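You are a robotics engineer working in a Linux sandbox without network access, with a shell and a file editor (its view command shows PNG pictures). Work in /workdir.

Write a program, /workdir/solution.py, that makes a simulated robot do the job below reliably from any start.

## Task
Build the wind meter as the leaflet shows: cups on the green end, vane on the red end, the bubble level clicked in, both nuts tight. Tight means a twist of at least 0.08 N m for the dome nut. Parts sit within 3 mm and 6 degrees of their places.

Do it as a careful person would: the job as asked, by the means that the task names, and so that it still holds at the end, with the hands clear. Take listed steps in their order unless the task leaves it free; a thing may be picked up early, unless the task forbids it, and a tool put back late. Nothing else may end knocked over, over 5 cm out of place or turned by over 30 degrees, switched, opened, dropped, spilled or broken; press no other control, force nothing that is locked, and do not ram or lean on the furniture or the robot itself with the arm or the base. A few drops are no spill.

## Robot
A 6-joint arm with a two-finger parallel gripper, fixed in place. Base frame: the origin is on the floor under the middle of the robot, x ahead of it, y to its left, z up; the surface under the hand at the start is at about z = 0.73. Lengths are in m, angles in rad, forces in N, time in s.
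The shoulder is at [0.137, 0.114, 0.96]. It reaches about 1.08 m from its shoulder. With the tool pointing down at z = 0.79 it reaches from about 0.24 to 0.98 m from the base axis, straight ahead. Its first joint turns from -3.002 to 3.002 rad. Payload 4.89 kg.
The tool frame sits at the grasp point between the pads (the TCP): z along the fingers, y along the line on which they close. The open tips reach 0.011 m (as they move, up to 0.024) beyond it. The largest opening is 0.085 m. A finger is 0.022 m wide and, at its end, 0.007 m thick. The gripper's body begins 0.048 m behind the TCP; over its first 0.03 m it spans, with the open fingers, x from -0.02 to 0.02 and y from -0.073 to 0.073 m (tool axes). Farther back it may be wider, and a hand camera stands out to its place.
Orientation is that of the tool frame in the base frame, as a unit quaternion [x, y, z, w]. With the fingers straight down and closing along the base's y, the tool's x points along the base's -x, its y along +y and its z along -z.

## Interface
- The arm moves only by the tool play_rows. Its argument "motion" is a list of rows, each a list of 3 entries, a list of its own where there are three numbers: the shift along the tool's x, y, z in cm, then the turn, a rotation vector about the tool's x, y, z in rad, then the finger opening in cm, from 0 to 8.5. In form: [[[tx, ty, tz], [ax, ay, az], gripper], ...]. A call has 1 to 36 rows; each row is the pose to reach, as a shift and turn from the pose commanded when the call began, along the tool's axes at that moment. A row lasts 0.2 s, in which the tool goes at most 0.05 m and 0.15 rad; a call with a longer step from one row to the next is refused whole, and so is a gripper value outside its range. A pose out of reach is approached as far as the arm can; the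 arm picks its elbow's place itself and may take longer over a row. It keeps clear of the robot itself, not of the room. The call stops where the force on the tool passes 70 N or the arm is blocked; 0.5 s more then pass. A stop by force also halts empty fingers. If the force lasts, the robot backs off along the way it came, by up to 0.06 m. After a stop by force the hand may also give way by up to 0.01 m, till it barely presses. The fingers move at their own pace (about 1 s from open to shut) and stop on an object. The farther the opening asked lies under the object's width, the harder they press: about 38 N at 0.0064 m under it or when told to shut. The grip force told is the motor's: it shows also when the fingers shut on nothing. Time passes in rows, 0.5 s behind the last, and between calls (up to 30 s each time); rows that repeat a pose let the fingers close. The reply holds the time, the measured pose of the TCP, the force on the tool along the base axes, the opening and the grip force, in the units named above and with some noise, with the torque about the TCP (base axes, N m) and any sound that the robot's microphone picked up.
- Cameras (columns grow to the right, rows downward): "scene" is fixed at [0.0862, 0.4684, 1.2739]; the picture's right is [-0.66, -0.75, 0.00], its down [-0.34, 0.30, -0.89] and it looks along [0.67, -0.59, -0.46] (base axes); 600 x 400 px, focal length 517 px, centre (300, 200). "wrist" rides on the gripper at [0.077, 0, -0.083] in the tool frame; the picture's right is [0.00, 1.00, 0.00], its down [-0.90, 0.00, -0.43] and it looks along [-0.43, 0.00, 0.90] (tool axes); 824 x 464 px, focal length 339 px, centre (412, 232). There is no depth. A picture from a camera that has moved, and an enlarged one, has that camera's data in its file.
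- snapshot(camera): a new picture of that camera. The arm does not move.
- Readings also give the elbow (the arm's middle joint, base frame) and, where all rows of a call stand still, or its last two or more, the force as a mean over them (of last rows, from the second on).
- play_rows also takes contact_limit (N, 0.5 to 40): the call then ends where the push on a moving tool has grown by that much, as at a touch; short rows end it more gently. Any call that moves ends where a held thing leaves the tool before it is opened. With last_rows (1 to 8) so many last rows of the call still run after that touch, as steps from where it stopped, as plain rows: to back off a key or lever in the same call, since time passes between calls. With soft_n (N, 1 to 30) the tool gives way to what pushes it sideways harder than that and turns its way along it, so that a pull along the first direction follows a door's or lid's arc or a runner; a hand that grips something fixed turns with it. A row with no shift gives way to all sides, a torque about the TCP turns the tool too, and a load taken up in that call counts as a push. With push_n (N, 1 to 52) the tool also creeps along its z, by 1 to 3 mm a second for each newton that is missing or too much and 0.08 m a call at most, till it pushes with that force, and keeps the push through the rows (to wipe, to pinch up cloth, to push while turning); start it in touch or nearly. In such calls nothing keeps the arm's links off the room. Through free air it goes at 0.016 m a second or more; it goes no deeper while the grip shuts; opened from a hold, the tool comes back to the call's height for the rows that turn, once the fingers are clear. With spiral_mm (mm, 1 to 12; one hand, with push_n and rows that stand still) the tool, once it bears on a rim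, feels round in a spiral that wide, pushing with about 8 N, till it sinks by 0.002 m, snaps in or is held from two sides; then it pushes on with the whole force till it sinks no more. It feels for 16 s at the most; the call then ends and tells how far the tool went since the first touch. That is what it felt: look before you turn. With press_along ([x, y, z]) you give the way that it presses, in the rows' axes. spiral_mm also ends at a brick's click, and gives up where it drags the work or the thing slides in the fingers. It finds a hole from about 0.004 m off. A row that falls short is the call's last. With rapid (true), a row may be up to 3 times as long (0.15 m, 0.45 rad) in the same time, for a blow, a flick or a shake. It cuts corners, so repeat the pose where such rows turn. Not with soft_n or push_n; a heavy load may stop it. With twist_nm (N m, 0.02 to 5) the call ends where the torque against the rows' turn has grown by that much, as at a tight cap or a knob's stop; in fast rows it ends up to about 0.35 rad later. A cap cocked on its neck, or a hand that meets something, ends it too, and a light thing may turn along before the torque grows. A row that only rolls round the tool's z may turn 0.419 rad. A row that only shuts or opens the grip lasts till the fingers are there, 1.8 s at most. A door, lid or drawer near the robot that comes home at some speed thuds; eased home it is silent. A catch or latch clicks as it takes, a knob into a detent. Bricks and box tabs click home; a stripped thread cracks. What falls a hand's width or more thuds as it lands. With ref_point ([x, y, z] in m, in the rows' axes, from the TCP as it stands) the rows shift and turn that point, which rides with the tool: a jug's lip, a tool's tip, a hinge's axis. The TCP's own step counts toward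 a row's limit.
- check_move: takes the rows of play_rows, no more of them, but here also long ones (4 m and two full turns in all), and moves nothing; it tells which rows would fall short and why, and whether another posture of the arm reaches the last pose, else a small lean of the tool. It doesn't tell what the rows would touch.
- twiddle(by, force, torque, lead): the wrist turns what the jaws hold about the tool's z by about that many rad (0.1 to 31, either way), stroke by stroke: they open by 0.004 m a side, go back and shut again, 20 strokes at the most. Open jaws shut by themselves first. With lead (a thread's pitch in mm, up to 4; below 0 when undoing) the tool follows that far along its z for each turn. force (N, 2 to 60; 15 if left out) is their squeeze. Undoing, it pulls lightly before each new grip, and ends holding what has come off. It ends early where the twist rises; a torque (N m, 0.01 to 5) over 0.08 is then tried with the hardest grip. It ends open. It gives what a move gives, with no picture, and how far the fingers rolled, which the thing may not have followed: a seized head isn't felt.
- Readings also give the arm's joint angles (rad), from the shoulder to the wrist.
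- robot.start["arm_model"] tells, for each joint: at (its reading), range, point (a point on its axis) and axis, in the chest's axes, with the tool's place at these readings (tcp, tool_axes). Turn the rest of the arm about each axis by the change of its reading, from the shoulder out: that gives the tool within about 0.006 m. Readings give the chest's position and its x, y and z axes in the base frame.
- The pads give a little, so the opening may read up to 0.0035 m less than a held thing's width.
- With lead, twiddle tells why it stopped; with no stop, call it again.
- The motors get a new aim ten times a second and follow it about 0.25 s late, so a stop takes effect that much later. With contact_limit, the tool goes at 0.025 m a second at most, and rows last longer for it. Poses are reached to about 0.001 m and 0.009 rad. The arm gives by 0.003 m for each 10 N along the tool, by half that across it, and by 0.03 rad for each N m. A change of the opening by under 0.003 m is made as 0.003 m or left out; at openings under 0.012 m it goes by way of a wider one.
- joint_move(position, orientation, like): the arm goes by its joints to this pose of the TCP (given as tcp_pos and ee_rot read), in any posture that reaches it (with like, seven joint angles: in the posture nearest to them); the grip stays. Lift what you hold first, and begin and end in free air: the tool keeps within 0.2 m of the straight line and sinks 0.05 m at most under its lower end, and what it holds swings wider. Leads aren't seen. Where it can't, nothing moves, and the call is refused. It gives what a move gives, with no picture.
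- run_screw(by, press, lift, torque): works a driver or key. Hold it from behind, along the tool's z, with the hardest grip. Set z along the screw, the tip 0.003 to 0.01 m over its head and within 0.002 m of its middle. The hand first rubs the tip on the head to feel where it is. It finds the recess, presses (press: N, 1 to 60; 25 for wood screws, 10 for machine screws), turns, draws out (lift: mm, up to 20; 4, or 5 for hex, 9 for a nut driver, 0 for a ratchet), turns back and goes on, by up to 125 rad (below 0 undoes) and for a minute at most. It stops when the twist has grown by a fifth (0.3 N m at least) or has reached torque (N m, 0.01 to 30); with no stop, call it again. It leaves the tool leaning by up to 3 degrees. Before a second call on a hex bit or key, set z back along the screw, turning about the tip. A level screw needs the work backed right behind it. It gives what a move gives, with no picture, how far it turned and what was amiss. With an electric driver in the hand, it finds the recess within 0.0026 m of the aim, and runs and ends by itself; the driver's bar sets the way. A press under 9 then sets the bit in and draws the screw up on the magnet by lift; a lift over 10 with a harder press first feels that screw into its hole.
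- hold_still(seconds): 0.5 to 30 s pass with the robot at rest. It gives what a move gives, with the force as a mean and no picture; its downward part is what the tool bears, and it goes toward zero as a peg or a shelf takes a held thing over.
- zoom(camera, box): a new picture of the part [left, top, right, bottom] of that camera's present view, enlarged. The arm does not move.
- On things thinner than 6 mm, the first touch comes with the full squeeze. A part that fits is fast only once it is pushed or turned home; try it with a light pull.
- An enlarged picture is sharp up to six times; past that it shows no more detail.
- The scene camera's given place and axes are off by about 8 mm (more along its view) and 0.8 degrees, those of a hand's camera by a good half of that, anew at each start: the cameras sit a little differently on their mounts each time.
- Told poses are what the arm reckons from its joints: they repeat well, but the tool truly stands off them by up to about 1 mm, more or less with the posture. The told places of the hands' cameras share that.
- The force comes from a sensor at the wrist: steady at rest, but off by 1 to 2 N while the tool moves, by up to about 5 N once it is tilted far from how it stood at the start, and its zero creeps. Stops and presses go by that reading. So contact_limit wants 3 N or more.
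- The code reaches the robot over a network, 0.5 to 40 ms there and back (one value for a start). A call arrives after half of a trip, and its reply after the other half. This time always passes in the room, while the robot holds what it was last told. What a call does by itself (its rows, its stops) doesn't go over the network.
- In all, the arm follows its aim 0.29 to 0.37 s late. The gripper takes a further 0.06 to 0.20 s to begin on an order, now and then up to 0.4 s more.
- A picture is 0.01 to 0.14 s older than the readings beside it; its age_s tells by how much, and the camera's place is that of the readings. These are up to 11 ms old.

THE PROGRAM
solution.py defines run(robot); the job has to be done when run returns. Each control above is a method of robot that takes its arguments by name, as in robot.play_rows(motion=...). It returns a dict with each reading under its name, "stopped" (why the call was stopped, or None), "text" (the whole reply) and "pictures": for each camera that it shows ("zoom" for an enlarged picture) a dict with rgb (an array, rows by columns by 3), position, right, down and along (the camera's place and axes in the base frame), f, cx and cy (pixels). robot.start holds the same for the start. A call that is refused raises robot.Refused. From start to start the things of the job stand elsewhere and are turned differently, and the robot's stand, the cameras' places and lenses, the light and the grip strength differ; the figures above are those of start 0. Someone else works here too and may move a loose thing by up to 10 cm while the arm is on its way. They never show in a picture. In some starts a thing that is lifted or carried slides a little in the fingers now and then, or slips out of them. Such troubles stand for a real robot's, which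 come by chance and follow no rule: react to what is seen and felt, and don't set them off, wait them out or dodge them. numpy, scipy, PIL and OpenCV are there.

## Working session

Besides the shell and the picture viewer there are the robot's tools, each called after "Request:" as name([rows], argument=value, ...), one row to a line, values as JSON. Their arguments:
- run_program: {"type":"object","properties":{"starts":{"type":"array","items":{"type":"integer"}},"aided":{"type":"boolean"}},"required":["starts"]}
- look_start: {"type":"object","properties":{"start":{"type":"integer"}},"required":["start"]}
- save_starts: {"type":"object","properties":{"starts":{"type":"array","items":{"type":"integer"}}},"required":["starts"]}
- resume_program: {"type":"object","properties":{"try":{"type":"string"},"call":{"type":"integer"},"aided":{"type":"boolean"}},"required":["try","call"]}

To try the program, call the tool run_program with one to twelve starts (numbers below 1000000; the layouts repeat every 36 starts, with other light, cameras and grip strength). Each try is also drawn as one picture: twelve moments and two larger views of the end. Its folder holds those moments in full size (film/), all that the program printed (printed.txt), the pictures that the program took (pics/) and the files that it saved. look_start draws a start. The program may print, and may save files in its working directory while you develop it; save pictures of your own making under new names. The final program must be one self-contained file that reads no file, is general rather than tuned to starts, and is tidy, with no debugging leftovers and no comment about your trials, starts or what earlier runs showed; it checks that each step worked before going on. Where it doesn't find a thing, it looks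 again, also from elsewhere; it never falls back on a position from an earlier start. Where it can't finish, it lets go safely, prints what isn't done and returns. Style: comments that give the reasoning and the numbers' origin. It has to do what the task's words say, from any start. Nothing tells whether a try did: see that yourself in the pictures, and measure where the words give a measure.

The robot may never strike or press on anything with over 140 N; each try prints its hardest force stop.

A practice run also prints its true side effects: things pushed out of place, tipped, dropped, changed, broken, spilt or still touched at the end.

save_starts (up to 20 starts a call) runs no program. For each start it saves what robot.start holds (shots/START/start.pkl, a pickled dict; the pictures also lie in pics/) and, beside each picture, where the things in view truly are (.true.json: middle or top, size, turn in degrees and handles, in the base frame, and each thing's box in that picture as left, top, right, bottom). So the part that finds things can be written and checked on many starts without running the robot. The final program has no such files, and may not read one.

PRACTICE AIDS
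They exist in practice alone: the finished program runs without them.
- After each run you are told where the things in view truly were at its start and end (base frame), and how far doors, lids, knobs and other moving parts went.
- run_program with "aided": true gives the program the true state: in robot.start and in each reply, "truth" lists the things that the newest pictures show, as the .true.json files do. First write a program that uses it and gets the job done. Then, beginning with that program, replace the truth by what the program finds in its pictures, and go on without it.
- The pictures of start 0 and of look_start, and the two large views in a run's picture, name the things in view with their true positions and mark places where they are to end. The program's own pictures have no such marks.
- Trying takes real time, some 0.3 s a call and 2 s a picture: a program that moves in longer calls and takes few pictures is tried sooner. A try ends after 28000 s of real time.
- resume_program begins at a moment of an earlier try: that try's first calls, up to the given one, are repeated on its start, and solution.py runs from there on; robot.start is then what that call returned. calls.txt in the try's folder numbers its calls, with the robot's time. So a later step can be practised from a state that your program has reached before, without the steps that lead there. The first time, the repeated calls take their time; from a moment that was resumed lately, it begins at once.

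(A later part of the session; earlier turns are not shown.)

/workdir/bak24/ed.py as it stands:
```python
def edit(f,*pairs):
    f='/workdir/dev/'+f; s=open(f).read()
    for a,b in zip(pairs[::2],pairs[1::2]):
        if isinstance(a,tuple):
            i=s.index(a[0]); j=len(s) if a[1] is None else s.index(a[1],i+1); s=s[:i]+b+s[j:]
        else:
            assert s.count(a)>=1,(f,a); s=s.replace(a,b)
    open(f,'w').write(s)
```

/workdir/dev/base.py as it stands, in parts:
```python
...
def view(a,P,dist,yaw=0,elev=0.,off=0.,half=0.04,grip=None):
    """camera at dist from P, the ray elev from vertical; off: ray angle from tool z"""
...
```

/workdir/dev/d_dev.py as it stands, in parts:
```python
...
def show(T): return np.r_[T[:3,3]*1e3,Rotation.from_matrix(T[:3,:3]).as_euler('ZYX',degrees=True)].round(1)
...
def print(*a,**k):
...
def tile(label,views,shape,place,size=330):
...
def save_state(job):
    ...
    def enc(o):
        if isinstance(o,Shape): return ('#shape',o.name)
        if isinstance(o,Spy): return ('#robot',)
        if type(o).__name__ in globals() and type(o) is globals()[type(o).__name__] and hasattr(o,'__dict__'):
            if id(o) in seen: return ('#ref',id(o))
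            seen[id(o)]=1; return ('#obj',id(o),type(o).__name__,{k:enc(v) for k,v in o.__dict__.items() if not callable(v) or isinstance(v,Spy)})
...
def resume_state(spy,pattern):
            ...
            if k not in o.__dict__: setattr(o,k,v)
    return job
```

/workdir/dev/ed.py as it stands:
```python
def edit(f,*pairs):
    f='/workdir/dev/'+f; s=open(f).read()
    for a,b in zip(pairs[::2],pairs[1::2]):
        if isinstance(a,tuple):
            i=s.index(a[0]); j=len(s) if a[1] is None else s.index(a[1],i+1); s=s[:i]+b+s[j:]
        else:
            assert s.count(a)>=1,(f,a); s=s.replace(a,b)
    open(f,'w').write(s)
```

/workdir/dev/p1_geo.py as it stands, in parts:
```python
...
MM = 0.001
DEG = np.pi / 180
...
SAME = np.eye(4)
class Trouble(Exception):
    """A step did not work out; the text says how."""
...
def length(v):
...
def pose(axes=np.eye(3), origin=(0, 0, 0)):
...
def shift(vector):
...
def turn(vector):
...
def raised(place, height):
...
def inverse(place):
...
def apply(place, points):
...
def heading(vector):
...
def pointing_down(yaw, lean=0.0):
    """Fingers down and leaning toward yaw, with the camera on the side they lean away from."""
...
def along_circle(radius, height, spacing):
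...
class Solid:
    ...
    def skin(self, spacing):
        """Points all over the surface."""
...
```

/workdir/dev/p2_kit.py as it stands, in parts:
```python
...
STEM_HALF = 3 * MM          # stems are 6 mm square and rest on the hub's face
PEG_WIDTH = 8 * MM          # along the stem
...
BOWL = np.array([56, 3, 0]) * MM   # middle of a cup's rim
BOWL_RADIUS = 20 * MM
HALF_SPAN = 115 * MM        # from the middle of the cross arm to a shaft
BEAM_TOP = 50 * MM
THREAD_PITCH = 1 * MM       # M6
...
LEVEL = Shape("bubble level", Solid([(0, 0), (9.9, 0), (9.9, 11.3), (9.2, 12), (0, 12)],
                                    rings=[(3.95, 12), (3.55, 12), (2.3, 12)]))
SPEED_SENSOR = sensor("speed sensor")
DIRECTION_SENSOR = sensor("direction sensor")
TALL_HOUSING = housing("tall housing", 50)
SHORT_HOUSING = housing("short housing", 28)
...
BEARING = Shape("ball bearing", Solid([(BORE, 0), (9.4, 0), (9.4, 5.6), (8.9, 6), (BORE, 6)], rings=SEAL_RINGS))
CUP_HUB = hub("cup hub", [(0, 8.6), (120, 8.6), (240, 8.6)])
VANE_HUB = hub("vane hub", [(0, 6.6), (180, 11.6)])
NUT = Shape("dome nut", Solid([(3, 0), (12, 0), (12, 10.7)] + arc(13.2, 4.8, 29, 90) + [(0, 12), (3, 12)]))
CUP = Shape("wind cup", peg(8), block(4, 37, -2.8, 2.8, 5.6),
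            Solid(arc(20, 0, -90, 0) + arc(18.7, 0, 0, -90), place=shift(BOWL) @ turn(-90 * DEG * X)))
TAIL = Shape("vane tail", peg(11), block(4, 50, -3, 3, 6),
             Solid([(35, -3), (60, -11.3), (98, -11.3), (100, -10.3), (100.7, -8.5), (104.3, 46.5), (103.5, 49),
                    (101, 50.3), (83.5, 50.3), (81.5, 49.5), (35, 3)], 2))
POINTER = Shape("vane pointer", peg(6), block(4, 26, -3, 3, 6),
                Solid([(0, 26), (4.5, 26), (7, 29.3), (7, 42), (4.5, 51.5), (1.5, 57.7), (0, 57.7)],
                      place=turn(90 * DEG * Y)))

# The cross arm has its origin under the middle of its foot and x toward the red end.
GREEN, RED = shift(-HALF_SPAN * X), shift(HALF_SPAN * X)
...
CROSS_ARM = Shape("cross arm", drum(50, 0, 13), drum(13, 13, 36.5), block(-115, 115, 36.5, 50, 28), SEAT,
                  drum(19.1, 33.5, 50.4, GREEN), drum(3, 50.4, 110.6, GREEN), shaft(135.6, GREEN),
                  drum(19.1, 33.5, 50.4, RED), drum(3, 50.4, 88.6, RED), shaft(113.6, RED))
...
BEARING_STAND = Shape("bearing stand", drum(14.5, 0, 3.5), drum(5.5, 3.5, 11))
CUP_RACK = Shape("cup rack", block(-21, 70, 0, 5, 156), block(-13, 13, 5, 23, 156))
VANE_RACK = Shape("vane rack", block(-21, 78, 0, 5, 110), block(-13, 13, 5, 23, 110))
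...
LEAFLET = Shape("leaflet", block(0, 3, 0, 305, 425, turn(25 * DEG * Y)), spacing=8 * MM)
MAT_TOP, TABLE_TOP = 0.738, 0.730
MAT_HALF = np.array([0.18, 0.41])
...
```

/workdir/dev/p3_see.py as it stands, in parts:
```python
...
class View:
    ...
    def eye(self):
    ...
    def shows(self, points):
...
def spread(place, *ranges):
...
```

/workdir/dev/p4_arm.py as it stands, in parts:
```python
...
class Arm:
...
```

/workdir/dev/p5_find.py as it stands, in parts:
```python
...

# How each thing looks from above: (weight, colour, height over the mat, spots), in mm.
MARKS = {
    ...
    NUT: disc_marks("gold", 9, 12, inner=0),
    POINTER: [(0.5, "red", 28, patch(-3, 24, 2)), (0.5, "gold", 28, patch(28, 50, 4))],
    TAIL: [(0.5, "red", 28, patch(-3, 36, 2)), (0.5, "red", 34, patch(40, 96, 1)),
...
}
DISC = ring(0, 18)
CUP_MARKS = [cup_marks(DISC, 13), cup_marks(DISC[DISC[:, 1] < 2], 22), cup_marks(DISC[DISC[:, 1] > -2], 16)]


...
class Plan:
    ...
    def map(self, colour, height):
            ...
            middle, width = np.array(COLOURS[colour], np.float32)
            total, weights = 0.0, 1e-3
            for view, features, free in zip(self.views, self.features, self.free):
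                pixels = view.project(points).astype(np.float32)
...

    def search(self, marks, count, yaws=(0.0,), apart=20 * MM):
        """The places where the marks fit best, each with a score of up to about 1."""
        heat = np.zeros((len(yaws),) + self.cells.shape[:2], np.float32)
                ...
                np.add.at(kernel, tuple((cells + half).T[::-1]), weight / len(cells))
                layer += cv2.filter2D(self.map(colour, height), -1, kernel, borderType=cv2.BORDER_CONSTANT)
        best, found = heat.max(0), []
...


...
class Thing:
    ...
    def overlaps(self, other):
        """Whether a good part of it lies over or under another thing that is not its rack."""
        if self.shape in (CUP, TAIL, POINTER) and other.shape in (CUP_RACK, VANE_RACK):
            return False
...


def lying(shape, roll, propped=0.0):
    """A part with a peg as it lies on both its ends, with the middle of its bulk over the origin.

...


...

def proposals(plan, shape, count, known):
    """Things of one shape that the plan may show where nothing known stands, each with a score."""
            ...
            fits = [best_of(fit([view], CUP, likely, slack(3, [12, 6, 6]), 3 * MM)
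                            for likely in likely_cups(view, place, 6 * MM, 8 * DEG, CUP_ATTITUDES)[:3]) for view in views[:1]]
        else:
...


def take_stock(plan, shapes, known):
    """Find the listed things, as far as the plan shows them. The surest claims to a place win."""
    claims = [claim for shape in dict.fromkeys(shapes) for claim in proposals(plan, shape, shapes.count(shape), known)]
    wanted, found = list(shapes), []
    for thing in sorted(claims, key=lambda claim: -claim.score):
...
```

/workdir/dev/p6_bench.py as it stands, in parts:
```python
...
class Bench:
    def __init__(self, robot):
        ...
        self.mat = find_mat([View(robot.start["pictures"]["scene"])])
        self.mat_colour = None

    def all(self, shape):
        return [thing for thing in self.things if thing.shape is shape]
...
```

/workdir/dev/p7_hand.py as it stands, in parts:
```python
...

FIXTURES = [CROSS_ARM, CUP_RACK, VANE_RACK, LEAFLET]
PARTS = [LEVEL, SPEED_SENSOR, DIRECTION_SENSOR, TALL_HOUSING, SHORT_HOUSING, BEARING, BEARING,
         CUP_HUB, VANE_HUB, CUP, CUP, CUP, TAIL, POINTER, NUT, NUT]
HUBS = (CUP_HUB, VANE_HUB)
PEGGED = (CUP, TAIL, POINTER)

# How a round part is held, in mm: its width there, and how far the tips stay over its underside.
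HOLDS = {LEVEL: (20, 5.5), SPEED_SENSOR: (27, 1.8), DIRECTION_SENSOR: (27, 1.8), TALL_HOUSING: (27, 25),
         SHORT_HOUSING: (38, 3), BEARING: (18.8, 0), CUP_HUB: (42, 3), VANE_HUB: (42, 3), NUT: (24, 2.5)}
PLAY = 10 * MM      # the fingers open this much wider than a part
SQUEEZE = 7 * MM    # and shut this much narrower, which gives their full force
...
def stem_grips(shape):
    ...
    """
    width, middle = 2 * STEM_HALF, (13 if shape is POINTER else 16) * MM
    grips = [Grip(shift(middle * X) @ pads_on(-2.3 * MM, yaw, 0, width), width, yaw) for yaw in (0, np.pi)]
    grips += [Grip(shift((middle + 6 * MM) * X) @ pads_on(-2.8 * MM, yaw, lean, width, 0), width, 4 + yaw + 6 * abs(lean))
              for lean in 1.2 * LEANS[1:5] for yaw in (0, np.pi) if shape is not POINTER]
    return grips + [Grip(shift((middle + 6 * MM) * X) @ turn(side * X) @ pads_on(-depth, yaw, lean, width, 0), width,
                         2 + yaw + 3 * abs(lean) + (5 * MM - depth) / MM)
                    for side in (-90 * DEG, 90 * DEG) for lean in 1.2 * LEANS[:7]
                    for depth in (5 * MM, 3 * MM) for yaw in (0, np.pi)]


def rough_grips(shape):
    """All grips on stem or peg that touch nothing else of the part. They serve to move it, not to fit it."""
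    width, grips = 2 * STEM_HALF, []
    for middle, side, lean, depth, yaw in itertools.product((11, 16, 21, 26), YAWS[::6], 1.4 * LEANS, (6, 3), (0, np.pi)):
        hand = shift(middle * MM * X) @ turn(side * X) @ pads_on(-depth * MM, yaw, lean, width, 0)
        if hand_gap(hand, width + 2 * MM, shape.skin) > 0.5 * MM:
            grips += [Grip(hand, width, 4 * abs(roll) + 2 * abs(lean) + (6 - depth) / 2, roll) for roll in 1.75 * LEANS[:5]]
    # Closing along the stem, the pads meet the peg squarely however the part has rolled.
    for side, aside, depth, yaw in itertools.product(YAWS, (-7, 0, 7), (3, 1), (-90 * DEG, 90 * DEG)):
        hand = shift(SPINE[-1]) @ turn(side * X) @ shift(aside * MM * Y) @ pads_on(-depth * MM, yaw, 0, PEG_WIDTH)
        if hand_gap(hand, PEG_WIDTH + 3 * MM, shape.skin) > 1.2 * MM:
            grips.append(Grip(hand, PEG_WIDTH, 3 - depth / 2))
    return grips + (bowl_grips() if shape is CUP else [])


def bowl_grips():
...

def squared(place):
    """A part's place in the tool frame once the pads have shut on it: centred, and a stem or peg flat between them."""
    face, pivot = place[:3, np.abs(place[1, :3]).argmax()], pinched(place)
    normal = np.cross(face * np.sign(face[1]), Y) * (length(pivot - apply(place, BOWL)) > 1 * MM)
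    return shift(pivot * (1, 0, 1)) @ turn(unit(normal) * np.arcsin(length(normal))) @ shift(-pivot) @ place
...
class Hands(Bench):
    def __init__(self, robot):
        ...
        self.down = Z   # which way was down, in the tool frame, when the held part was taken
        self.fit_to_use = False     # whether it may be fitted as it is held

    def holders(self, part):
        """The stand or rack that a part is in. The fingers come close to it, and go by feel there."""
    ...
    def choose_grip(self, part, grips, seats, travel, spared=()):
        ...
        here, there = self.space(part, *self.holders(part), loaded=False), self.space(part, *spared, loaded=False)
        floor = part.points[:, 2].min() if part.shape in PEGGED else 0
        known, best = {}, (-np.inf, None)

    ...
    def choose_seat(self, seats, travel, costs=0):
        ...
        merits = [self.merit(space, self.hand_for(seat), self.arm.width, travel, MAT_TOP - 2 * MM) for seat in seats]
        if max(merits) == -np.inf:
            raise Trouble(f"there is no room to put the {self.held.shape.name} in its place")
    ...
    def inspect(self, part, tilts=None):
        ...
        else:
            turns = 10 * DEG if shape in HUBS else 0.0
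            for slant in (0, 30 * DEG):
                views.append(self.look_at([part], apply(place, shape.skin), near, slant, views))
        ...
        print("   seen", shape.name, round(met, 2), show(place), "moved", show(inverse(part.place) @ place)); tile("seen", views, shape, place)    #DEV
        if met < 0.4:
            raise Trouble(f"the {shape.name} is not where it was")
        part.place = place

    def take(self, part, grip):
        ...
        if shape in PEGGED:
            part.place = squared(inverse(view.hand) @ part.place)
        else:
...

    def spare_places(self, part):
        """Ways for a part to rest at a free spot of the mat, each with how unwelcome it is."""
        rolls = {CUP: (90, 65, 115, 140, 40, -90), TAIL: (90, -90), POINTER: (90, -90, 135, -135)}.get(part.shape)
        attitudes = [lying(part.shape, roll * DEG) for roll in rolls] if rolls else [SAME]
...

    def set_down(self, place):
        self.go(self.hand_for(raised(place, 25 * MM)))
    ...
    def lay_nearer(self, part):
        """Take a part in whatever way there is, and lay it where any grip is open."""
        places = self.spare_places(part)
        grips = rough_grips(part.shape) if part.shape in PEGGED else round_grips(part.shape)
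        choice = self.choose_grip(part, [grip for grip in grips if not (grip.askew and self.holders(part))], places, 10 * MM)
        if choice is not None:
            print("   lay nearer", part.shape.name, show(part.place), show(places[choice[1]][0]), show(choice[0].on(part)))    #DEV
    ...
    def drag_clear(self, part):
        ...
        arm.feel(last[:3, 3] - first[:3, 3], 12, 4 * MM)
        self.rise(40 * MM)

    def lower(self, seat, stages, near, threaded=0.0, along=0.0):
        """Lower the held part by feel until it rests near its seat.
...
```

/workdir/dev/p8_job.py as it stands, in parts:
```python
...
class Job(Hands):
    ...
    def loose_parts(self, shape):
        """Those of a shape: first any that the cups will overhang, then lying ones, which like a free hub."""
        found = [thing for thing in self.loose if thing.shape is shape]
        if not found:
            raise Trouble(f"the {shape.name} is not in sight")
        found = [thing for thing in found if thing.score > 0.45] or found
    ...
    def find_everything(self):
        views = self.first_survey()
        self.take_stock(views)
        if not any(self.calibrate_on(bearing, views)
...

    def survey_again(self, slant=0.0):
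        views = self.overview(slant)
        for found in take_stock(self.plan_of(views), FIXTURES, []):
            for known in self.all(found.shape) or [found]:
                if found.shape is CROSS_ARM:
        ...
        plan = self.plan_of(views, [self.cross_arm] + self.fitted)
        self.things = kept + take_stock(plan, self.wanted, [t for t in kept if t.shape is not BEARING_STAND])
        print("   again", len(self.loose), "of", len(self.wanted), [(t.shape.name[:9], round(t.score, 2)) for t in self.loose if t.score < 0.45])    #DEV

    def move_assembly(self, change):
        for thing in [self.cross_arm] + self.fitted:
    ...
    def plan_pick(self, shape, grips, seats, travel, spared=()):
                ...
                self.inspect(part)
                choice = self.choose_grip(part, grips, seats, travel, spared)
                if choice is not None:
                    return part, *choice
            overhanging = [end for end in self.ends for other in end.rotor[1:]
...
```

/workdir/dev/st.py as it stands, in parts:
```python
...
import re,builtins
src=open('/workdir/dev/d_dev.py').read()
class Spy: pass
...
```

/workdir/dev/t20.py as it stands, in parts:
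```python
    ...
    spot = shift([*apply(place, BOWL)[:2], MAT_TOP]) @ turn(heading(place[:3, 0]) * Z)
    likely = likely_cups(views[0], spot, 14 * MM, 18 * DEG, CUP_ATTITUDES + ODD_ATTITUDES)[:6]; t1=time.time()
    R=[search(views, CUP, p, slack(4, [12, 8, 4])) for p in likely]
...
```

```bash
cd /workdir/dev; python - <<'E'
exec(open('ed.py').read())
edit('p2_kit.py',
'''# The cross arm has its origin''','''HUBS = (CUP_HUB, VANE_HUB)
PEGGED = (CUP, TAIL, POINTER)
BULK = {CUP: BOWL, TAIL: np.array([80, 0, 17]) * MM, POINTER: np.array([36, 0, 0]) * MM}    # bowl, fin and nose
PARTS = [LEVEL, SPEED_SENSOR, DIRECTION_SENSOR, TALL_HOUSING, SHORT_HOUSING, BEARING, BEARING,
         CUP_HUB, VANE_HUB, CUP, CUP, CUP, TAIL, POINTER, NUT, NUT]

# The cross arm has its origin''',
'MAT_TOP, TABLE_TOP = ','FIXTURES = [CROSS_ARM, CUP_RACK, VANE_RACK, LEAFLET]\nMAT_TOP, TABLE_TOP = ')
edit('p5_find.py',
'''DISC = ring(0, 18)
CUP_MARKS = [cup_marks(DISC, 13), cup_marks(DISC[DISC[:, 1] < 2], 22), cup_marks(DISC[DISC[:, 1] > -2], 16)]
''','''CUP_MARKS = [MARKS[CUP], cup_marks(DISC[DISC[:, 1] < 2], 22), cup_marks(DISC[DISC[:, 1] > -2], 16)]
''',
'# How each thing looks from above','DISC = ring(0, 18)\n# How each thing looks from above',
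'    POINTER: [(0.5, "red"','    CUP: cup_marks(DISC, 13),\n    POINTER: [(0.5, "red"',
'            total, weights = 0.0, 1e-3\n','            total, weights = np.zeros(points.shape[:2]), 1e-3\n',
'''    def search(self, marks, count, yaws=(0.0,), apart=20 * MM):
        """The places where the marks fit best, each with a score of up to about 1."""''',
'''    def search(self, marks, count, yaws=(0.0,), apart=20 * MM, before=None):
        """The places where the marks fit best, each with a score of up to about 1.

        Colours that an earlier plan shows as well count for little.
        """''',
'''                layer += cv2.filter2D(self.map(colour, height), -1,''','''                likeness = self.map(colour, height) - (0.75 * before.map(colour, height) if before else 0)
                layer += cv2.filter2D(likeness, -1,''',
'        if self.shape in (CUP, TAIL, POINTER) and','        if self.shape in PEGGED and',
('def lying(','def proposals'),
'''def settled(shape, place):
    """A turned part, moved to rest on z = 0 with the middle of its bulk over the origin."""
    return shift([*-apply(place, BULK.get(shape, shape.middle))[:2], -apply(place, shape.skin)[:, 2].min()]) @ place


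def lying(shape, roll, propped=0.0):
    """A part with a peg as it lies on both its ends. The peg's end may be propped on something higher."""
    place = turn(roll * X)
    for _ in range(3):
        heights = apply(place, shape.skin)[:, 2]
        peg_end, far_end = heights[shape.skin[:, 0] < 5 * MM].min(), heights[shape.skin[:, 0] > 30 * MM].min()
        place = turn((far_end + propped - peg_end) / BULK[shape][0] * Y) @ place
    return settled(shape, place)


def attitudes_of(shape, props=(0, -12, 11, 22)):
    """The ways in which a part may come to rest. Racks and the foot prop it by up to 22 mm."""
    if shape in PEGGED:
        return [lying(shape, roll * DEG, propped * MM) for propped in props for roll in range(10, 360, 20)]
    return [settled(shape, turn(tilt * DEG * Y)) for tilt in (0, 90, 180, 30, 150)]


ALL_ROUND = np.arange(0, 360, 5) * DEG
STEM_HEIGHT = 26.5 * MM     # of a part that stands in its rack
ORIGIN_HEIGHT = {BEARING: 11 * MM, TAIL: STEM_HEIGHT, POINTER: STEM_HEIGHT, LEAFLET: TABLE_TOP - MAT_TOP}
CUP_ATTITUDES = attitudes_of(CUP, [0]) + [shift(STEM_HEIGHT * Z - BOWL)]


def best_of(rated):
    return max(rated, key=lambda entry: entry[1])


def likely_places(view, shape, attitudes, spot, reach, turns):
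    """For each attitude the likeliest place within reach and turns of a level spot, the best first."""
    grain, sectors = min(reach / 4, shape.size / 14), int(turns / (25 * DEG)) + 1
    near = spread(SAME, (shift, X, reach, grain), (shift, Y, reach, grain), (turn, Z, turns / sectors, 1.7 * grain / shape.size))

    def best_at(yaw, attitude):
        places = spot @ turn(yaw * Z) @ near @ attitude
        rates = rate_places([view], shape, places, grain)
        return places[rates.argmax()], rates.max()

    yaws = np.linspace(-turns, turns, 2 * sectors + 1)[1::2]
    rated = [best_of(best_at(yaw, attitude) for yaw in yaws) for attitude in attitudes]
    return [place for place, _ in sorted(rated, key=lambda entry: -entry[1])]


def locate_anyhow(views, shape, spot, turns):
    """Find a part that may lie in any way near a spot. The first view looks down on it."""
    turning = [12, 8, 4] if shape in PEGGED else [8, 8, 6 if shape in HUBS else 0.01]
    likely = likely_places(views[0], shape, attitudes_of(shape), spot, 14 * MM, turns)[:6]
    place, met = best_of(search(views, shape, place, slack(5, turning)) for place in likely)
    if shape is BEARING and place[2, 2] < 0:    # both its faces are alike
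        place = place @ shift(6 * MM * Z) @ turn(np.pi * X)
    if shape not in PEGGED and place[2, 2] > np.cos(5 * DEG):
        place = shift(place[:3, 3]) @ turn(heading(place[:3, 0]) * Z)
    return place, met


''',
"likely_cups(view, place, 6 * MM, 8 * DEG, CUP_ATTITUDES)[:3]) for view in views[:1]]","likely_places(view, CUP, CUP_ATTITUDES, place, 6 * MM, 8 * DEG)[:3])\n                    for view in views[:1]]",
'''def take_stock(plan, shapes, known):
    """Find the listed things, as far as the plan shows them. The surest claims to a place win."""
    claims = [claim for shape in dict.fromkeys(shapes) for claim in proposals(plan, shape, shapes.count(shape), known)]
''','''def take_stock(plan, shapes, known, refuted=()):
    """Find the listed things, as far as the plan shows them. The surest claims to a place win."""
    claims = [claim for shape in dict.fromkeys(shapes) for claim in proposals(plan, shape, shapes.count(shape), known)
              if not any(other.shape is shape and length(other.middle - claim.middle) < 8 * MM for other in refuted)]
''')
edit('p7_hand.py',
('FIXTURES = [','# How a round part is held'),'',
('''    width, middle = 2 * STEM_HALF, (13 if''','''def rough_grips'''),
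'''    width, middle = 2 * STEM_HALF, (13 if shape is POINTER else 16) * MM
    grips = [Grip(shift(middle * X) @ pads_on(-2.3 * MM, yaw, 0, width), width, yaw) for yaw in (0, np.pi)]
    if shape is POINTER:
        # Its stem is too short for other grips, but its nose takes the pads from any side.
        return grips + [Grip(shift(BULK[POINTER]) @ turn(side * X) @ pads_on(-4 * MM, yaw, lean, NOSE_WIDTH, 0), NOSE_WIDTH,
                             3 + yaw + abs(side) + 4 * abs(lean))
                        for side in YAWS[5:-4] for lean in LEANS[:5] for yaw in (0, np.pi)]
    grips += [Grip(shift((middle + 6 * MM) * X) @ pads_on(-2.8 * MM, yaw, lean, width, 0), width, 4 + yaw + 6 * abs(lean))
              for lean in 1.2 * LEANS[1:5] for yaw in (0, np.pi)]
    return grips + [Grip(shift((middle + 6 * MM) * X) @ turn(side * X) @ pads_on(-depth, yaw, lean, width, 0), width,
                         2 + yaw + 3 * abs(lean) + (5 * MM - depth) / MM)
                    for side in (-90 * DEG, 90 * DEG) for lean in 1.2 * LEANS[:7]
                    for depth in (5 * MM, 3 * MM) for yaw in (0, np.pi)]


def tipping_grips(shape):
    """Grips that lean halfway to a round part's side, from either end. They serve to set it up again."""
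    width, tips = np.array(HOLDS[shape]) * MM
    hands = [pads_on(max(tips - 4 * MM, 1 * MM), yaw, lean * DEG, width, corner * MM)
             for yaw in YAWS[::2] for lean in (40, 50, -40, -50) for corner in (12, 3)]
    upended = shift(max(2 * tips + 6 * MM, shape.high[2]) * Z) @ turn(np.pi * Y)
    return [Grip(end @ hand, width, 5) for end in (SAME, upended) for hand in hands]


''',
'''    """All grips on stem or peg that touch nothing else of the part. They serve to move it, not to fit it."""
''','''    """All grips that hold a part well enough to move it, if not to fit it."""
    if shape not in PEGGED:
        return round_grips(shape) + tipping_grips(shape)
''',
"    return grips + (bowl_grips() if shape is CUP else [])","    return grips + (bowl_grips() if shape is CUP else stem_grips(shape))",
"def squared(place):","def squared(place, width):",
"(length(pivot - apply(place, BOWL)) > 1 * MM)","(width <= PEG_WIDTH)",
"squared(inverse(view.hand) @ part.place)","squared(inverse(view.hand) @ part.place, grip.width)",
'''        self.fit_to_use = False     # whether it may be fitted as it is held
''','''        self.fit_to_use = False     # whether it may be fitted as it is held
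        self.refuted = []   # parts that a close look did not find where they seemed to be
''',
"        floor = part.points[:, 2].min() if part.shape in PEGGED else 0\n","        floor = part.points[:, 2].min() if part.shape in PEGGED or part.place[2, 2] < 0.99 else 0\n",
('''                likely = likely_cups''','''        else:
            turns = 10'''),
'''                place, met = best_of([(place, met), locate_anyhow(views, CUP, spot, 18 * DEG)])
''',
'''        if met < 0.4:
            raise Trouble(f"the {shape.name} is not where it was")
        part.place = place
''','''        # The empty stand of a bearing has some of its rings.
        if met < (0.6 if shape is BEARING else 0.4):
            self.refuted.append(Thing(shape, part.place))
            raise Trouble(f"the {shape.name} is not where it was")
        part.place = place

    def hunt(self, shape):
        """Seek a part that may have fallen: by its colours, most of all where these are new. Gives it or None."""
        plan = self.plan_of(self.overview(), [thing for thing in self.things if thing.shape in PARTS])
        disc = ring(0, np.clip(round(shape.size / MM / 5), 8, 25))
        marks = [(1, colour, 8, disc) for colour in sorted({colour for weight, colour, _, _ in MARKS[shape] if weight > 0})]
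        radius = length(shape.skin - BULK.get(shape, shape.middle)).max()
        for score, spot in plan.search(marks, 4, apart=radius + 10 * MM, before=self.plan_of(self.first_views)):
            part, views = Thing(shape, spot @ settled(shape, SAME)), []
            points = apply(spot, along_circle(radius + 8 * MM, 12 * MM, 10 * MM)[0])
            near = raised(spot, 80 * MM)[:, 3] * np.eye(4)[3, :, None].T
            near = shift(spot[:3, 3] + 80 * MM * Z) @ pointing_down(self.arm.bearing(spot[:3, 3]))
            for slant in (0, 35 * DEG):
                views.append(self.look_at([part], points, near, slant, views))
            part.place, met = locate_anyhow(views, shape, spot, np.pi)
            print("   hunt", shape.name, round(score, 2), show(spot)[:2], round(met, 2), show(part.place)); tile("hunt %.2f" % met, views, shape, part.place)    #DEV
            if met > 0.6 and not any(other.shape is shape and part.overlaps(other) for other in self.things):
                self.things.append(part)
                return part
        return None
'''.replace("            near = raised(spot, 80 * MM)[:, 3] * np.eye(4)[3, :, None].T\n",""),
('''        rolls = {CUP: (90, 65''','''    def set_down'''),
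'''        shape, others = part.shape, cKDTree(self.space(part).points[:, :2])
        rolls = {CUP: (90, 65, 115, 140, 40, -90), TAIL: (90, -90), POINTER: (75, -75, 105, -105)}.get(shape)
        attitudes = [lying(shape, roll * DEG) for roll in rolls] if rolls else attitudes_of(shape)[:1 + tipped]
        places = [(shift(spot) @ turn(yaw * Z) @ attitude, 2 * rank)
                  for rank, attitude in enumerate(attitudes) for spot in self.free_spots(part) for yaw in YAWS[::3]]
        return [entry for entry in places if others.query(apply(entry[0], shape.skin[::5])[:, :2])[0].min() > 6 * MM]

''',
'''    def spare_places(self, part):
        """Ways for a part to rest at a free spot of the mat, each with how unwelcome it is."""''',
'''    def spare_places(self, part, tipped=False):
        """Ways for a part to rest at a free spot of the mat, each with how unwelcome it is.

        A round one stands upright, unless it may be tipped on its side.
        """''',
'''        places = self.spare_places(part)
        grips = rough_grips(part.shape) if part.shape in PEGGED else round_grips(part.shape)
        choice = self.choose_grip(part, [grip for grip in grips if not (grip.askew and self.holders(part))], places, 10 * MM)
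''','''        places = self.spare_places(part, tipped=int(part.place[2, 2] < -0.3))
        grips = [grip for grip in rough_grips(part.shape) if not (grip.askew and self.holders(part))]
        choice = self.choose_grip(part, grips, places, 10 * MM)
''')
edit('p2_kit.py','BOWL_RADIUS = 20 * MM\n','BOWL_RADIUS = 20 * MM\nNOSE_WIDTH = 14 * MM        # of the pointer\n')
edit('p6_bench.py','        self.mat_colour = None\n','        self.mat_colour = None\n        self.first_views = []   # of the bench as it was before anything could fall\n')
edit('p8_job.py',
'''        found = [thing for thing in self.loose if thing.shape is shape]
        if not found:
''','''        found = [thing for thing in self.loose if thing.shape is shape] or [self.hunt(shape)]
        if not found[0]:
''',
'''        views = self.first_survey()
''','''        views = self.first_views = self.first_survey()
''',
'''    def survey_again(self, slant=0.0):
        views = self.overview(slant)
''','''    def survey_again(self, slant=0.0):
        """Find all things anew that are not fitted. Gives the views."""
        views = self.overview(slant)
''',
'''        self.things = kept + take_stock(plan, self.wanted, [t for t in kept if t.shape is not BEARING_STAND])
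''','''        self.things = kept + take_stock(plan, self.wanted, [t for t in kept if t.shape is not BEARING_STAND], self.refuted)
''',
'''round(t.score, 2)) for t in self.loose if t.score < 0.45])    #DEV
''','''round(t.score, 2)) for t in self.loose if t.score < 0.45])    #DEV
        return views
''',
'''        self.rise(40 * MM)
        self.survey_again()
''','''        self.rise(40 * MM)
        self.first_views = self.survey_again()
''',
'''                choice = self.choose_grip(part, grips, seats, travel, spared)
                if choice is not None:
''','''                choice = (shape in PEGGED or part.place[2, 2] > 0.99) and self.choose_grip(part, grips, seats, travel, spared)
                if choice:
''')
edit('d_dev.py',"        if isinstance(o,Spy): return ('#robot',)\n","        if isinstance(o,Spy): return ('#robot',)\n        if isinstance(o,list) and o and isinstance(o[0],View): return []\n",
"    return job\n","    for k in ('refuted','first_views'): job.__dict__.setdefault(k,[])\n    return job\n")
E
python t20.py 2>&1 | tail -3; cat t9.py
```

```text
    likely = likely_cups(views[0], spot, 14 * MM, 18 * DEG, CUP_ATTITUDES + ODD_ATTITUDES)[:6]; t1=time.time()
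             ^^^^^^^^^^^
NameError: name 'likely_cups' is not defined
exec(open('/workdir/dev/tl.py').read())
NM={CROSS_ARM:'cross arm on its foot'}
PARTS=[LEVEL,SPEED_SENSOR,DIRECTION_SENSOR,TALL_HOUSING,SHORT_HOUSING,BEARING,BEARING,CUP_HUB,VANE_HUB,CUP,CUP,CUP,TAIL,POINTER,NUT,NUT]
for s in [int(a) for a in sys.argv[1:]]:
    t0=time.time(); vs=overview(s); mat=find_mat(vs); mc=np.median(np.concatenate([v.rgb[greenish(v.rgb)] for v in vs]),0)
    plan=Plan(vs,mat,MAT_HALF+.11,mc)
    T=plan.search(MARKS[CROSS_ARM],1,ALL_ROUND)[0][1]; S=[[],[],[]]
    for v in vs:
        if v.shows(apply(T,CROSS_ARM.skin)).mean()>.35:
            P,met=locate([v],CROSS_ARM,T,20*MM,4*DEG); P,met=locate([v],CROSS_ARM,P,4*MM,2*DEG)
            for k,p in enumerate(apply(P,[(-.115,0,.05),(0,0,.05),(.115,0,.05)])):
                if met>.35 and v.shows(p): S[k].append((v,p))
    cor,res=calibrate([x for x in S if x],.5*MM); print('==',s,[len(x) for x in S],show(cor),round(res*1e3,2))
    for v in vs: v.camera=v.told@cor
    mat=find_mat(vs); plan=Plan(vs,mat,MAT_HALF+.11,mc)
    known=take_stock(plan,[CROSS_ARM,CUP_RACK,VANE_RACK,LEAFLET],[]); cl=take_stock.claims
    known+=take_stock(plan,PARTS,known); cl+=take_stock.claims
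    pickle.dump((cor,mat,[(t.shape.name,t.place) for t in known]),open(f'/tmp/k{s}.pkl','wb'))
    for sh in list(MARKS)+[CUP]:
        tr=[t for t in truth(s) if t['name']==NM.get(sh,sh.name)]; out=[]
        for th in [t for t in known if t.shape is sh]:
            d=min([length(th.middle[:2]-t['centre'][:2]) for t in tr]+[9]); out.append(f'{th.score:.2f}'+('' if d<.015 or not tr else '!!!'))
        o=[sc for sc,th in cl if th.shape is sh and th not in known]
        print(f'{sh.name[:7]}:',*out,f'({max(o+[0]):.2f})',end='|')
    print(len(known),round(time.time()-t0))
```

```bash
cd /workdir/dev; python - <<'E'
exec(open('ed.py').read())
edit('p7_hand.py',
"    upended = shift(max(2 * tips + 6 * MM, shape.high[2]) * Z) @ turn(np.pi * Y)\n",
"    band = shape.skin[np.abs(length(shape.skin[:, :2]) - width / 2) < 0.1 * MM, 2]\n    upended = shift((band.min() + band.max()) * Z) @ turn(np.pi * Y)\n",
"        if max(merits) == -np.inf:","        if max(merits, default=-np.inf) == -np.inf:",
"            part, views = Thing(shape, spot @ settled(shape, SAME)), []\n","            if score < 0.06:\n                break\n            part, views = Thing(shape, spot @ settled(shape, SAME)), []\n")
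edit('t9.py',"list(MARKS)+[CUP]","list(MARKS)","o=[sc for sc,th in cl if","o=[th.score for th in cl if")
E
cat > t21.py <<'E'
exec(open('/workdir/dev/st.py').read())
job=state('025_start8/state_424.pkl'); job.refuted=[]
def P(a): return shift(np.array(a[:3])*MM)@pose(Rotation.from_euler('ZYX',a[3:],degrees=True).as_matrix())
for shape in dict.fromkeys(PARTS):
    if shape is CUP: continue
    for k,att in enumerate([lying(shape,r*DEG) for r in ((90,-90) if shape is TAIL else (73,-73))] if shape in PEGGED else attitudes_of(shape)[:3]):
        out=[]
        for yaw in (0,70,150,250):
            part=Thing(shape,shift([.66,-.15,MAT_TOP])@turn(yaw*DEG*Z)@att); job.things.append(part); t0=time.time()
            import io,contextlib
            with contextlib.redirect_stdout(io.StringIO()):
                places=job.spare_places(part,int(part.place[2,2]<-.3)); c=job.choose_grip(part,rough_grips(shape),places,.01)
                d=None
                if shape in PEGGED:
                    hub=job.red.rotor[0]; seats=[(hub.place@socket_at(a),0) for a in YAWS]; d=job.choose_grip(part,stem_grips(shape),seats,.022)
            out.append((c and round(float(places[c[1]][0][2,2]),1),d and show(d[0].hand).tolist(),round(time.time()-t0,1))); job.things.remove(part)
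        print(shape.name,k,out)
E
python t21.py; (python t9.py 1 3 4 5 6 > /tmp/a.txt &  python t9.py 7 8 9 12 16 > /tmp/b.txt; wait); cat /tmp/a.txt /tmp/b.txt
```

```text
bubble level 0 [(1.0, None, 0.2), (1.0, None, 0.1), (1.0, None, 0.1), (1.0, None, 0.2)]
bubble level 1 [(None, None, 1.1), (1.0, None, 0.9), (1.0, None, 0.4), (1.0, None, 1.0)]
bubble level 2 [(None, None, 15.1), (0.0, None, 10.3), (0.0, None, 7.4), (0.0, None, 12.9)]
speed sensor 0 [(1.0, None, 0.2), (1.0, None, 0.1), (1.0, None, 0.1), (1.0, None, 0.2)]
speed sensor 1 [(None, None, 1.3), (1.0, None, 0.5), (1.0, None, 0.2), (1.0, None, 0.5)]
speed sensor 2 [(0.0, None, 15.5), (0.0, None, 9.8), (0.0, None, 3.4), (0.0, None, 8.0)]
direction sensor 0 [(1.0, None, 0.2), (1.0, None, 0.1), (1.0, None, 0.1), (1.0, None, 0.2)]
direction sensor 1 [(None, None, 1.3), (1.0, None, 0.5), (1.0, None, 0.3), (1.0, None, 0.5)]
direction sensor 2 [(0.0, None, 15.1), (0.0, None, 9.3), (0.0, None, 3.2), (0.0, None, 7.7)]
tall housing 0 [(1.0, None, 0.2), (1.0, None, 0.2), (1.0, None, 0.1), (1.0, None, 0.2)]
tall housing 1 [(1.0, None, 0.4), (1.0, None, 0.2), (1.0, None, 0.1), (1.0, None, 0.2)]
tall housing 2 [(None, None, 0.7), (None, None, 0.7), (None, None, 0.7), (None, None, 0.7)]
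short housing 0 [(1.0, None, 0.2), (1.0, None, 0.2), (1.0, None, 0.1), (1.0, None, 0.2)]
short housing 1 [(1.0, None, 1.8), (1.0, None, 0.2), (1.0, None, 0.1), (1.0, None, 0.2)]
short housing 2 [(0.0, None, 12.6), (0.0, None, 13.1), (0.0, None, 6.0), (0.0, None, 13.2)]
ball bearing 0 [(1.0, None, 2.2), (1.0, None, 1.5), (1.0, None, 1.4), (1.0, None, 2.7)]
ball bearing 1 [(None, None, 0.7), (1.0, None, 0.8), (1.0, None, 0.3), (1.0, None, 0.8)]
ball bearing 2 [(None, None, 19.6), (0.0, None, 15.5), (0.0, None, 14.7), (0.0, None, 18.9)]
cup hub 0 [(1.0, None, 0.2), (1.0, None, 0.2), (1.0, None, 0.1), (1.0, None, 0.2)]
cup hub 1 [(1.0, None, 1.7), (1.0, None, 0.2), (1.0, None, 0.1), (1.0, None, 0.2)]
cup hub 2 [(0.0, None, 18.6), (0.0, None, 13.2), (0.0, None, 6.5), (0.0, None, 13.3)]
vane hub 0 [(1.0, None, 0.2), (1.0, None, 0.2), (1.0, None, 0.1), (1.0, None, 0.2)]
vane hub 1 [(1.0, None, 1.7), (1.0, None, 0.2), (1.0, None, 0.1), (1.0, None, 0.2)]
vane hub 2 [(0.0, None, 18.2), (0.0, None, 13.4), (0.0, None, 6.4), (0.0, None, 13.4)]
vane tail 0 [(0.0, [31.85, 23.59, 0.0, 156.0, 0.0, -90.0], 3.7), (0.0, [31.85, 23.59, 0.0, 156.0, 0.0, -90.0], 3.7), (0.0, [31.85, 23.59, 0.0, -24.0, 0.0, 90.0], 3.7), (0.0, [31.85, 23.59, 0.0, 156.0, 0.0, -90.0], 3.8)]
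vane tail 1 [(0.0, [31.85, -23.59, 0.0, -156.0, 0.0, 90.0], 6.1), (0.0, [31.85, -23.59, 0.0, -156.0, 0.0, 90.0], 5.4), (0.0, [31.85, -23.59, 0.0, 24.0, 0.0, -90.0], 4.3), (0.0, [31.85, -23.59, 0.0, -156.0, 0.0, 90.0], 3.9)]
vane pointer 0 [(0.3, [36.0, 19.58, 5.25, 180.0, 0.0, -105.0], 3.4), (0.3, [36.0, 19.58, 5.25, 180.0, 0.0, -105.0], 5.4), (0.3, [36.0, 19.58, 5.25, 0.0, 0.0, 105.0], 2.8), (0.3, [36.0, 19.58, 5.25, 180.0, 0.0, -105.0], 5.3)]
vane pointer 1 [(0.3, [36.0, -19.58, 5.25, -180.0, 0.0, 105.0], 5.9), (0.3, [36.0, -19.58, 5.25, -180.0, 0.0, 105.0], 7.4), (0.3, [36.0, -19.58, 5.25, 0.0, 0.0, -105.0], 3.3), (0.3, [36.0, -19.58, 5.25, -180.0, 0.0, 105.0], 7.6)]
dome nut 0 [(1.0, None, 0.2), (1.0, None, 0.2), (1.0, None, 0.1), (1.0, None, 0.2)]
dome nut 1 [(None, None, 1.4), (1.0, None, 1.0), (1.0, None, 0.2), (1.0, None, 1.1)]
dome nut 2 [(0.0, None, 20.5), (0.0, None, 15.8), (0.0, None, 8.5), (0.0, None, 12.7)]
Still running in the background as job /tmp/bash_jobs.1000/62a9c9aefdbb (pid 8884)./workdir/dev/t21.py:12: UserWarning: Gimbal lock detected. Setting third angle to zero since it is not possible to uniquely determine all angles.
  places=job.spare_places(part,int(part.place[2,2]<-.3)); c=job.choose_grip(part,rough_grips(shape),places,.01)
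```

```bash
cd /workdir/dev; sleep 120; cat /tmp/a.txt /tmp/b.txt; ps aux | grep t9 | head -3
```

```text
== 1 [3, 3, 3] [ 0.2   0.02  0.47 -0.2   0.32 -0.08] 0.09
cross a: 0.78 (0.34)|cup rac: 0.78 (0.57)|vane ra: 0.73 (0.49)|leaflet: 0.90 (0.00)|bubble : 0.48 (0.00)|speed s: 0.52 (0.26)|directi: 0.83 (0.19)|tall ho: 0.80 (0.32)|short h: 0.76 (0.30)|ball be: 0.80 0.79 (0.34)|cup hub: 0.76 (0.27)|vane hu: 0.74 (0.00)|dome nu: 0.75 0.60 (0.00)|wind cu: 0.80 0.69 0.59 (0.55)|vane po: 0.69 (0.27)|vane ta: 0.63 (0.28)|20 39
== 3 [4, 4, 1] [-0.1   0.69 -0.21 -0.09 -0.15  0.14] 0.08
cross a: 0.78 (0.35)|cup rac: 0.61 (0.44)|vane ra: 0.55 (0.38)|leaflet: 0.84 (0.00)|bubble : 0.44 (0.17)|speed s: 0.70 (0.24)|directi: 0.79 (0.24)|tall ho: 0.70 (0.56)|short h: 0.67 (0.34)|ball be: 0.81 0.65 (0.32)|cup hub: 0.89 (0.16)|vane hu: 0.72 (0.16)|dome nu: 0.89 0.76 (0.00)|wind cu: 0.88 0.82 0.77 (0.40)|vane po: 0.75 (0.11)|vane ta: 0.62 (0.27)|20 33
== 4 [3, 4, 4] [-0.66 -1.15 -2.19  0.16  0.07  0.01] 0.27
cross a: 0.76 (0.31)|cup rac: 0.54 (0.47)|vane ra: 0.71 (0.38)|leaflet: 0.86 (0.00)|bubble : 0.58 (0.00)|speed s: 0.62 (0.21)|directi: 0.68 (0.12)|tall ho: 0.68 (0.35)|short h: 0.73 (0.29)|ball be: 0.75 0.66 (0.31)|cup hub: 0.82 (0.28)|vane hu: 0.71 (0.12)|dome nu: 0.78 0.44 (0.00)|wind cu: 0.73 0.70 0.61 (0.37)|vane po: 0.60 (0.22)|vane ta: 0.60 (0.28)|20 30
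== 5 [4, 4, 3] [-0.24  0.07 -1.7   0.19  0.24 -0.75] 0.33
cross a: 0.72 (0.34)|cup rac: 0.60 (0.47)|vane ra: 0.76 (0.47)|leaflet: 1.00 (0.00)|bubble : 0.68 (0.00)|speed s: 0.52 (0.25)|directi: 0.59 (0.26)|tall ho: 0.60 (0.14)|short h: 0.59 (0.39)|ball be: 0.75 0.72 (0.36)|cup hub: 0.72 (0.21)|vane hu: 0.70 (0.20)|dome nu: 0.71 0.37 (0.00)|wind cu: 0.87 0.86 0.64 (0.38)|vane po: 0.66 (0.21)|vane ta: 0.51 (0.21)|20 32
== 6 [3, 3, 3] [-0.13  0.21  0.88 -0.41  0.55  0.47] 0.17
cross a: 0.68 (0.32)|cup rac: 0.45 (0.16)|vane ra: 0.65 (0.42)|leaflet: 0.96 (0.00)|bubble : 0.77 (0.00)|speed s: 0.55 (0.23)|directi: 0.59 (0.19)|tall ho: 0.78 (0.27)|short h: 0.76 (0.65)|ball be: 0.87 0.82 (0.38)|cup hub: 0.87 (0.31)|vane hu: 0.79 (0.17)|dome nu: 0.87 0.67 (0.00)|wind cu: 0.78 0.56 0.47 (0.42)|vane po: 0.62 (0.28)|vane ta: 0.55 (0.20)|20 34
== 7 [3, 4, 3] [-0.   -0.14  1.73  0.22  0.03  0.12] 0.18
cross a: 0.76 (0.32)|cup rac: 0.57 (0.36)|vane ra: 0.51 (0.29)|leaflet: 0.97 (0.00)|bubble : 0.56 (0.00)|speed s: 0.65 (0.23)|directi: 0.73 (0.19)|tall ho: 0.75 (0.32)|short h: 0.77 (0.28)|ball be: 0.80 0.75 (0.32)|cup hub: 0.85 (0.33)|vane hu: 0.74 (0.16)|dome nu: 0.78 0.50 (0.00)|wind cu: 0.65 0.63 0.59 (0.18)|vane po: 0.68 (0.30)|vane ta: 0.61 (0.25)|20 37
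== 8 [3, 4, 3] [ 0.2   1.    2.01 -0.24 -0.08  0.3 ] 0.25
cross a: 0.76 (0.31)|cup rac: 0.61 (0.40)|vane ra: 0.58 (0.39)|leaflet: 0.96 (0.00)|bubble : 0.53 (0.00)|speed s: 0.59 (0.22)|directi: 0.73 (0.23)|tall ho: 0.79 (0.31)|short h: 0.78 (0.39)|ball be: 0.83 0.78 (0.25)|cup hub: 0.85 (0.25)|vane hu: 0.75 (0.15)|dome nu: 0.83 0.58 (0.27)|wind cu: 0.80 0.71 0.63!!! (0.35)|vane po: 0.65 (0.22)|vane ta: 0.63 (0.28)|20 32
== 9 [3, 3, 3] [ 0.1  -0.81  1.04  0.36  0.21  0.16] 0.23
cross a: 0.68 (0.31)|cup rac: 0.56 (0.31)|vane ra: 0.56 (0.37)|leaflet: 0.92 (0.00)|bubble : 0.39 (0.00)|speed s: 0.53 (0.19)|directi: 0.78 (0.16)|tall ho: 0.80 (0.35)|short h: 0.53 (0.29)|ball be: 0.77 0.55 (0.25)|cup hub: 0.86 (0.27)|vane hu: 0.78 (0.17)|dome nu: 0.74 0.69 (0.00)|wind cu: 0.88 0.81 0.65 (0.36)|vane po: 0.68 (0.36)|vane ta: 0.58 (0.25)|20 34
== 12 [2, 4, 3] [ 0.08 -0.3  -0.01  0.1   0.09  0.08] 0.09
cross a: 0.73 (0.30)|cup rac: 0.52 (0.41)|vane ra: 0.62 (0.38)|leaflet: 0.96 (0.00)|bubble : 0.78 (0.00)|speed s: 0.60 (0.29)|directi: 0.71 (0.21)|tall ho: 0.74 (0.20)|short h: 0.76 (0.30)|ball be: 0.76 0.64 (0.26)|cup hub: 0.85 (0.14)|vane hu: 0.70 (0.16)|dome nu: 0.91 0.67 (0.00)|wind cu: 0.86 0.78 0.78 (0.35)|vane po: 0.64 (0.25)|vane ta: 0.62 (0.25)|20 34
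== 16 [4, 3, 3] [ 1.17  0.84 -6.   -0.05  0.38 -1.45] 1.13
cross a: 0.54!!! (0.31)|cup rac: 0.52 (0.41)|vane ra: 0.58 (0.41)|leaflet: 0.76 (0.00)|bubble : 0.31 (0.00)|speed s: 0.44!!! (0.24)|directi: 0.67!!! (0.19)|tall ho: 0.49!!! (0.16)|short h: 0.36!!! (0.25)|ball be: 0.70!!! 0.61!!! (0.31)|cup hub: 0.67!!! (0.28)|vane hu: 0.38!!! (0.00)|dome nu: (0.21)|wind cu: 0.80!!! 0.70!!! 0.65!!! (0.30)|vane po: 0.45!!! (0.23)|vane ta: 0.49!!! (0.28)|18 34
agent     9028  0.0  0.0   4320  2628 ?        S    09:08   0:00 grep t9
```

```bash
cd /workdir/dev; cat > t22.py <<'E'
exec(open('/workdir/dev/tl.py').read())
s=16
vs=overview(s); mat=find_mat(vs); mc=np.median(np.concatenate([v.rgb[greenish(v.rgb)] for v in vs]),0)
plan=Plan(vs,mat,MAT_HALF+.11,mc); print([ (t['name'],t['centre'],t['yaw']) for t in truth(s) if 'cross' in t['name']])
T=plan.search(MARKS[CROSS_ARM],1,ALL_ROUND)[0][1]; print(show(T)); tiles=[]
for v in vs:
    if v.shows(apply(T,CROSS_ARM.skin)).mean()>.35:
        P,met=locate([v],CROSS_ARM,T,20*MM,4*DEG); P,met=locate([v],CROSS_ARM,P,4*MM,2*DEG); print(show(P),met,v.eye); tiles.append(draw(v,[(CROSS_ARM,P)]))
grid(tiles,4)
E
python t22.py; grep -h "calibration\|stock" /workdir/runs/011_start16/log.txt | head
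```

```text
[('cross arm on its foot', [0.768, -0.075, 0.806], -90.0)]
[779.38 -71.42 738.   -89.98   0.     0.  ]
[772.44 -78.64 737.94 -90.18   0.    -0.  ] 0.5232673793197115 [ 0.5934 -0.3697  1.1025]
[772.28 -68.32 737.95 -90.03   0.    -0.  ] 0.40103595653531976 [ 0.5942 -0.0888  1.102 ]
[771.14 -65.29 737.96 -90.19  -0.    -0.  ] 0.5085016894890699 [0.5945 0.1911 1.1027]
[780.5  -65.95 737.97 -89.94  -0.     0.  ] 0.4300216831086581 [0.8049 0.1904 1.1022]
[780.15 -69.43 737.99 -89.97  -0.    -0.  ] 0.408487360822598 [ 0.8036 -0.0902  1.1035]
   stock 21 [('vane tail', np.float64(0.44)), ('speed sen', np.float64(0.42)), ('bubble le', np.float64(0.33))]
   calibration view 0 0 0.84 [664.2 107.7 742.8  -0.    0.   -0. ]
   calibration view 0 25 0.83 [664.3 106.6 745.9  -0.    0.    0. ]
   calibration view 0 -25 0.92 [658.7 107.1 737.8  -0.    0.   -0. ]
   calibration view -80 0 0.92 [655.8  96.5 742.3  -0.    0.    0. ]
   calibration view -150 -10 0.27 [648.4 102.6 749.   -0.   -0.   -0. ]
   calibration view -80 20 0.85 [656.5  94.2 745.1  -0.   -0.    0. ]
   calibration view 80 20 0.75 [653.3 116.4 746.4  -0.   -0.   -0. ]
   calibration view 80 0 0.88 [652.8 115.3 741.1  -0.    0.    0. ]
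   calibration [ -0.7  -2.8 -18.   -0.1  -0.4   0.2] 0.07
```

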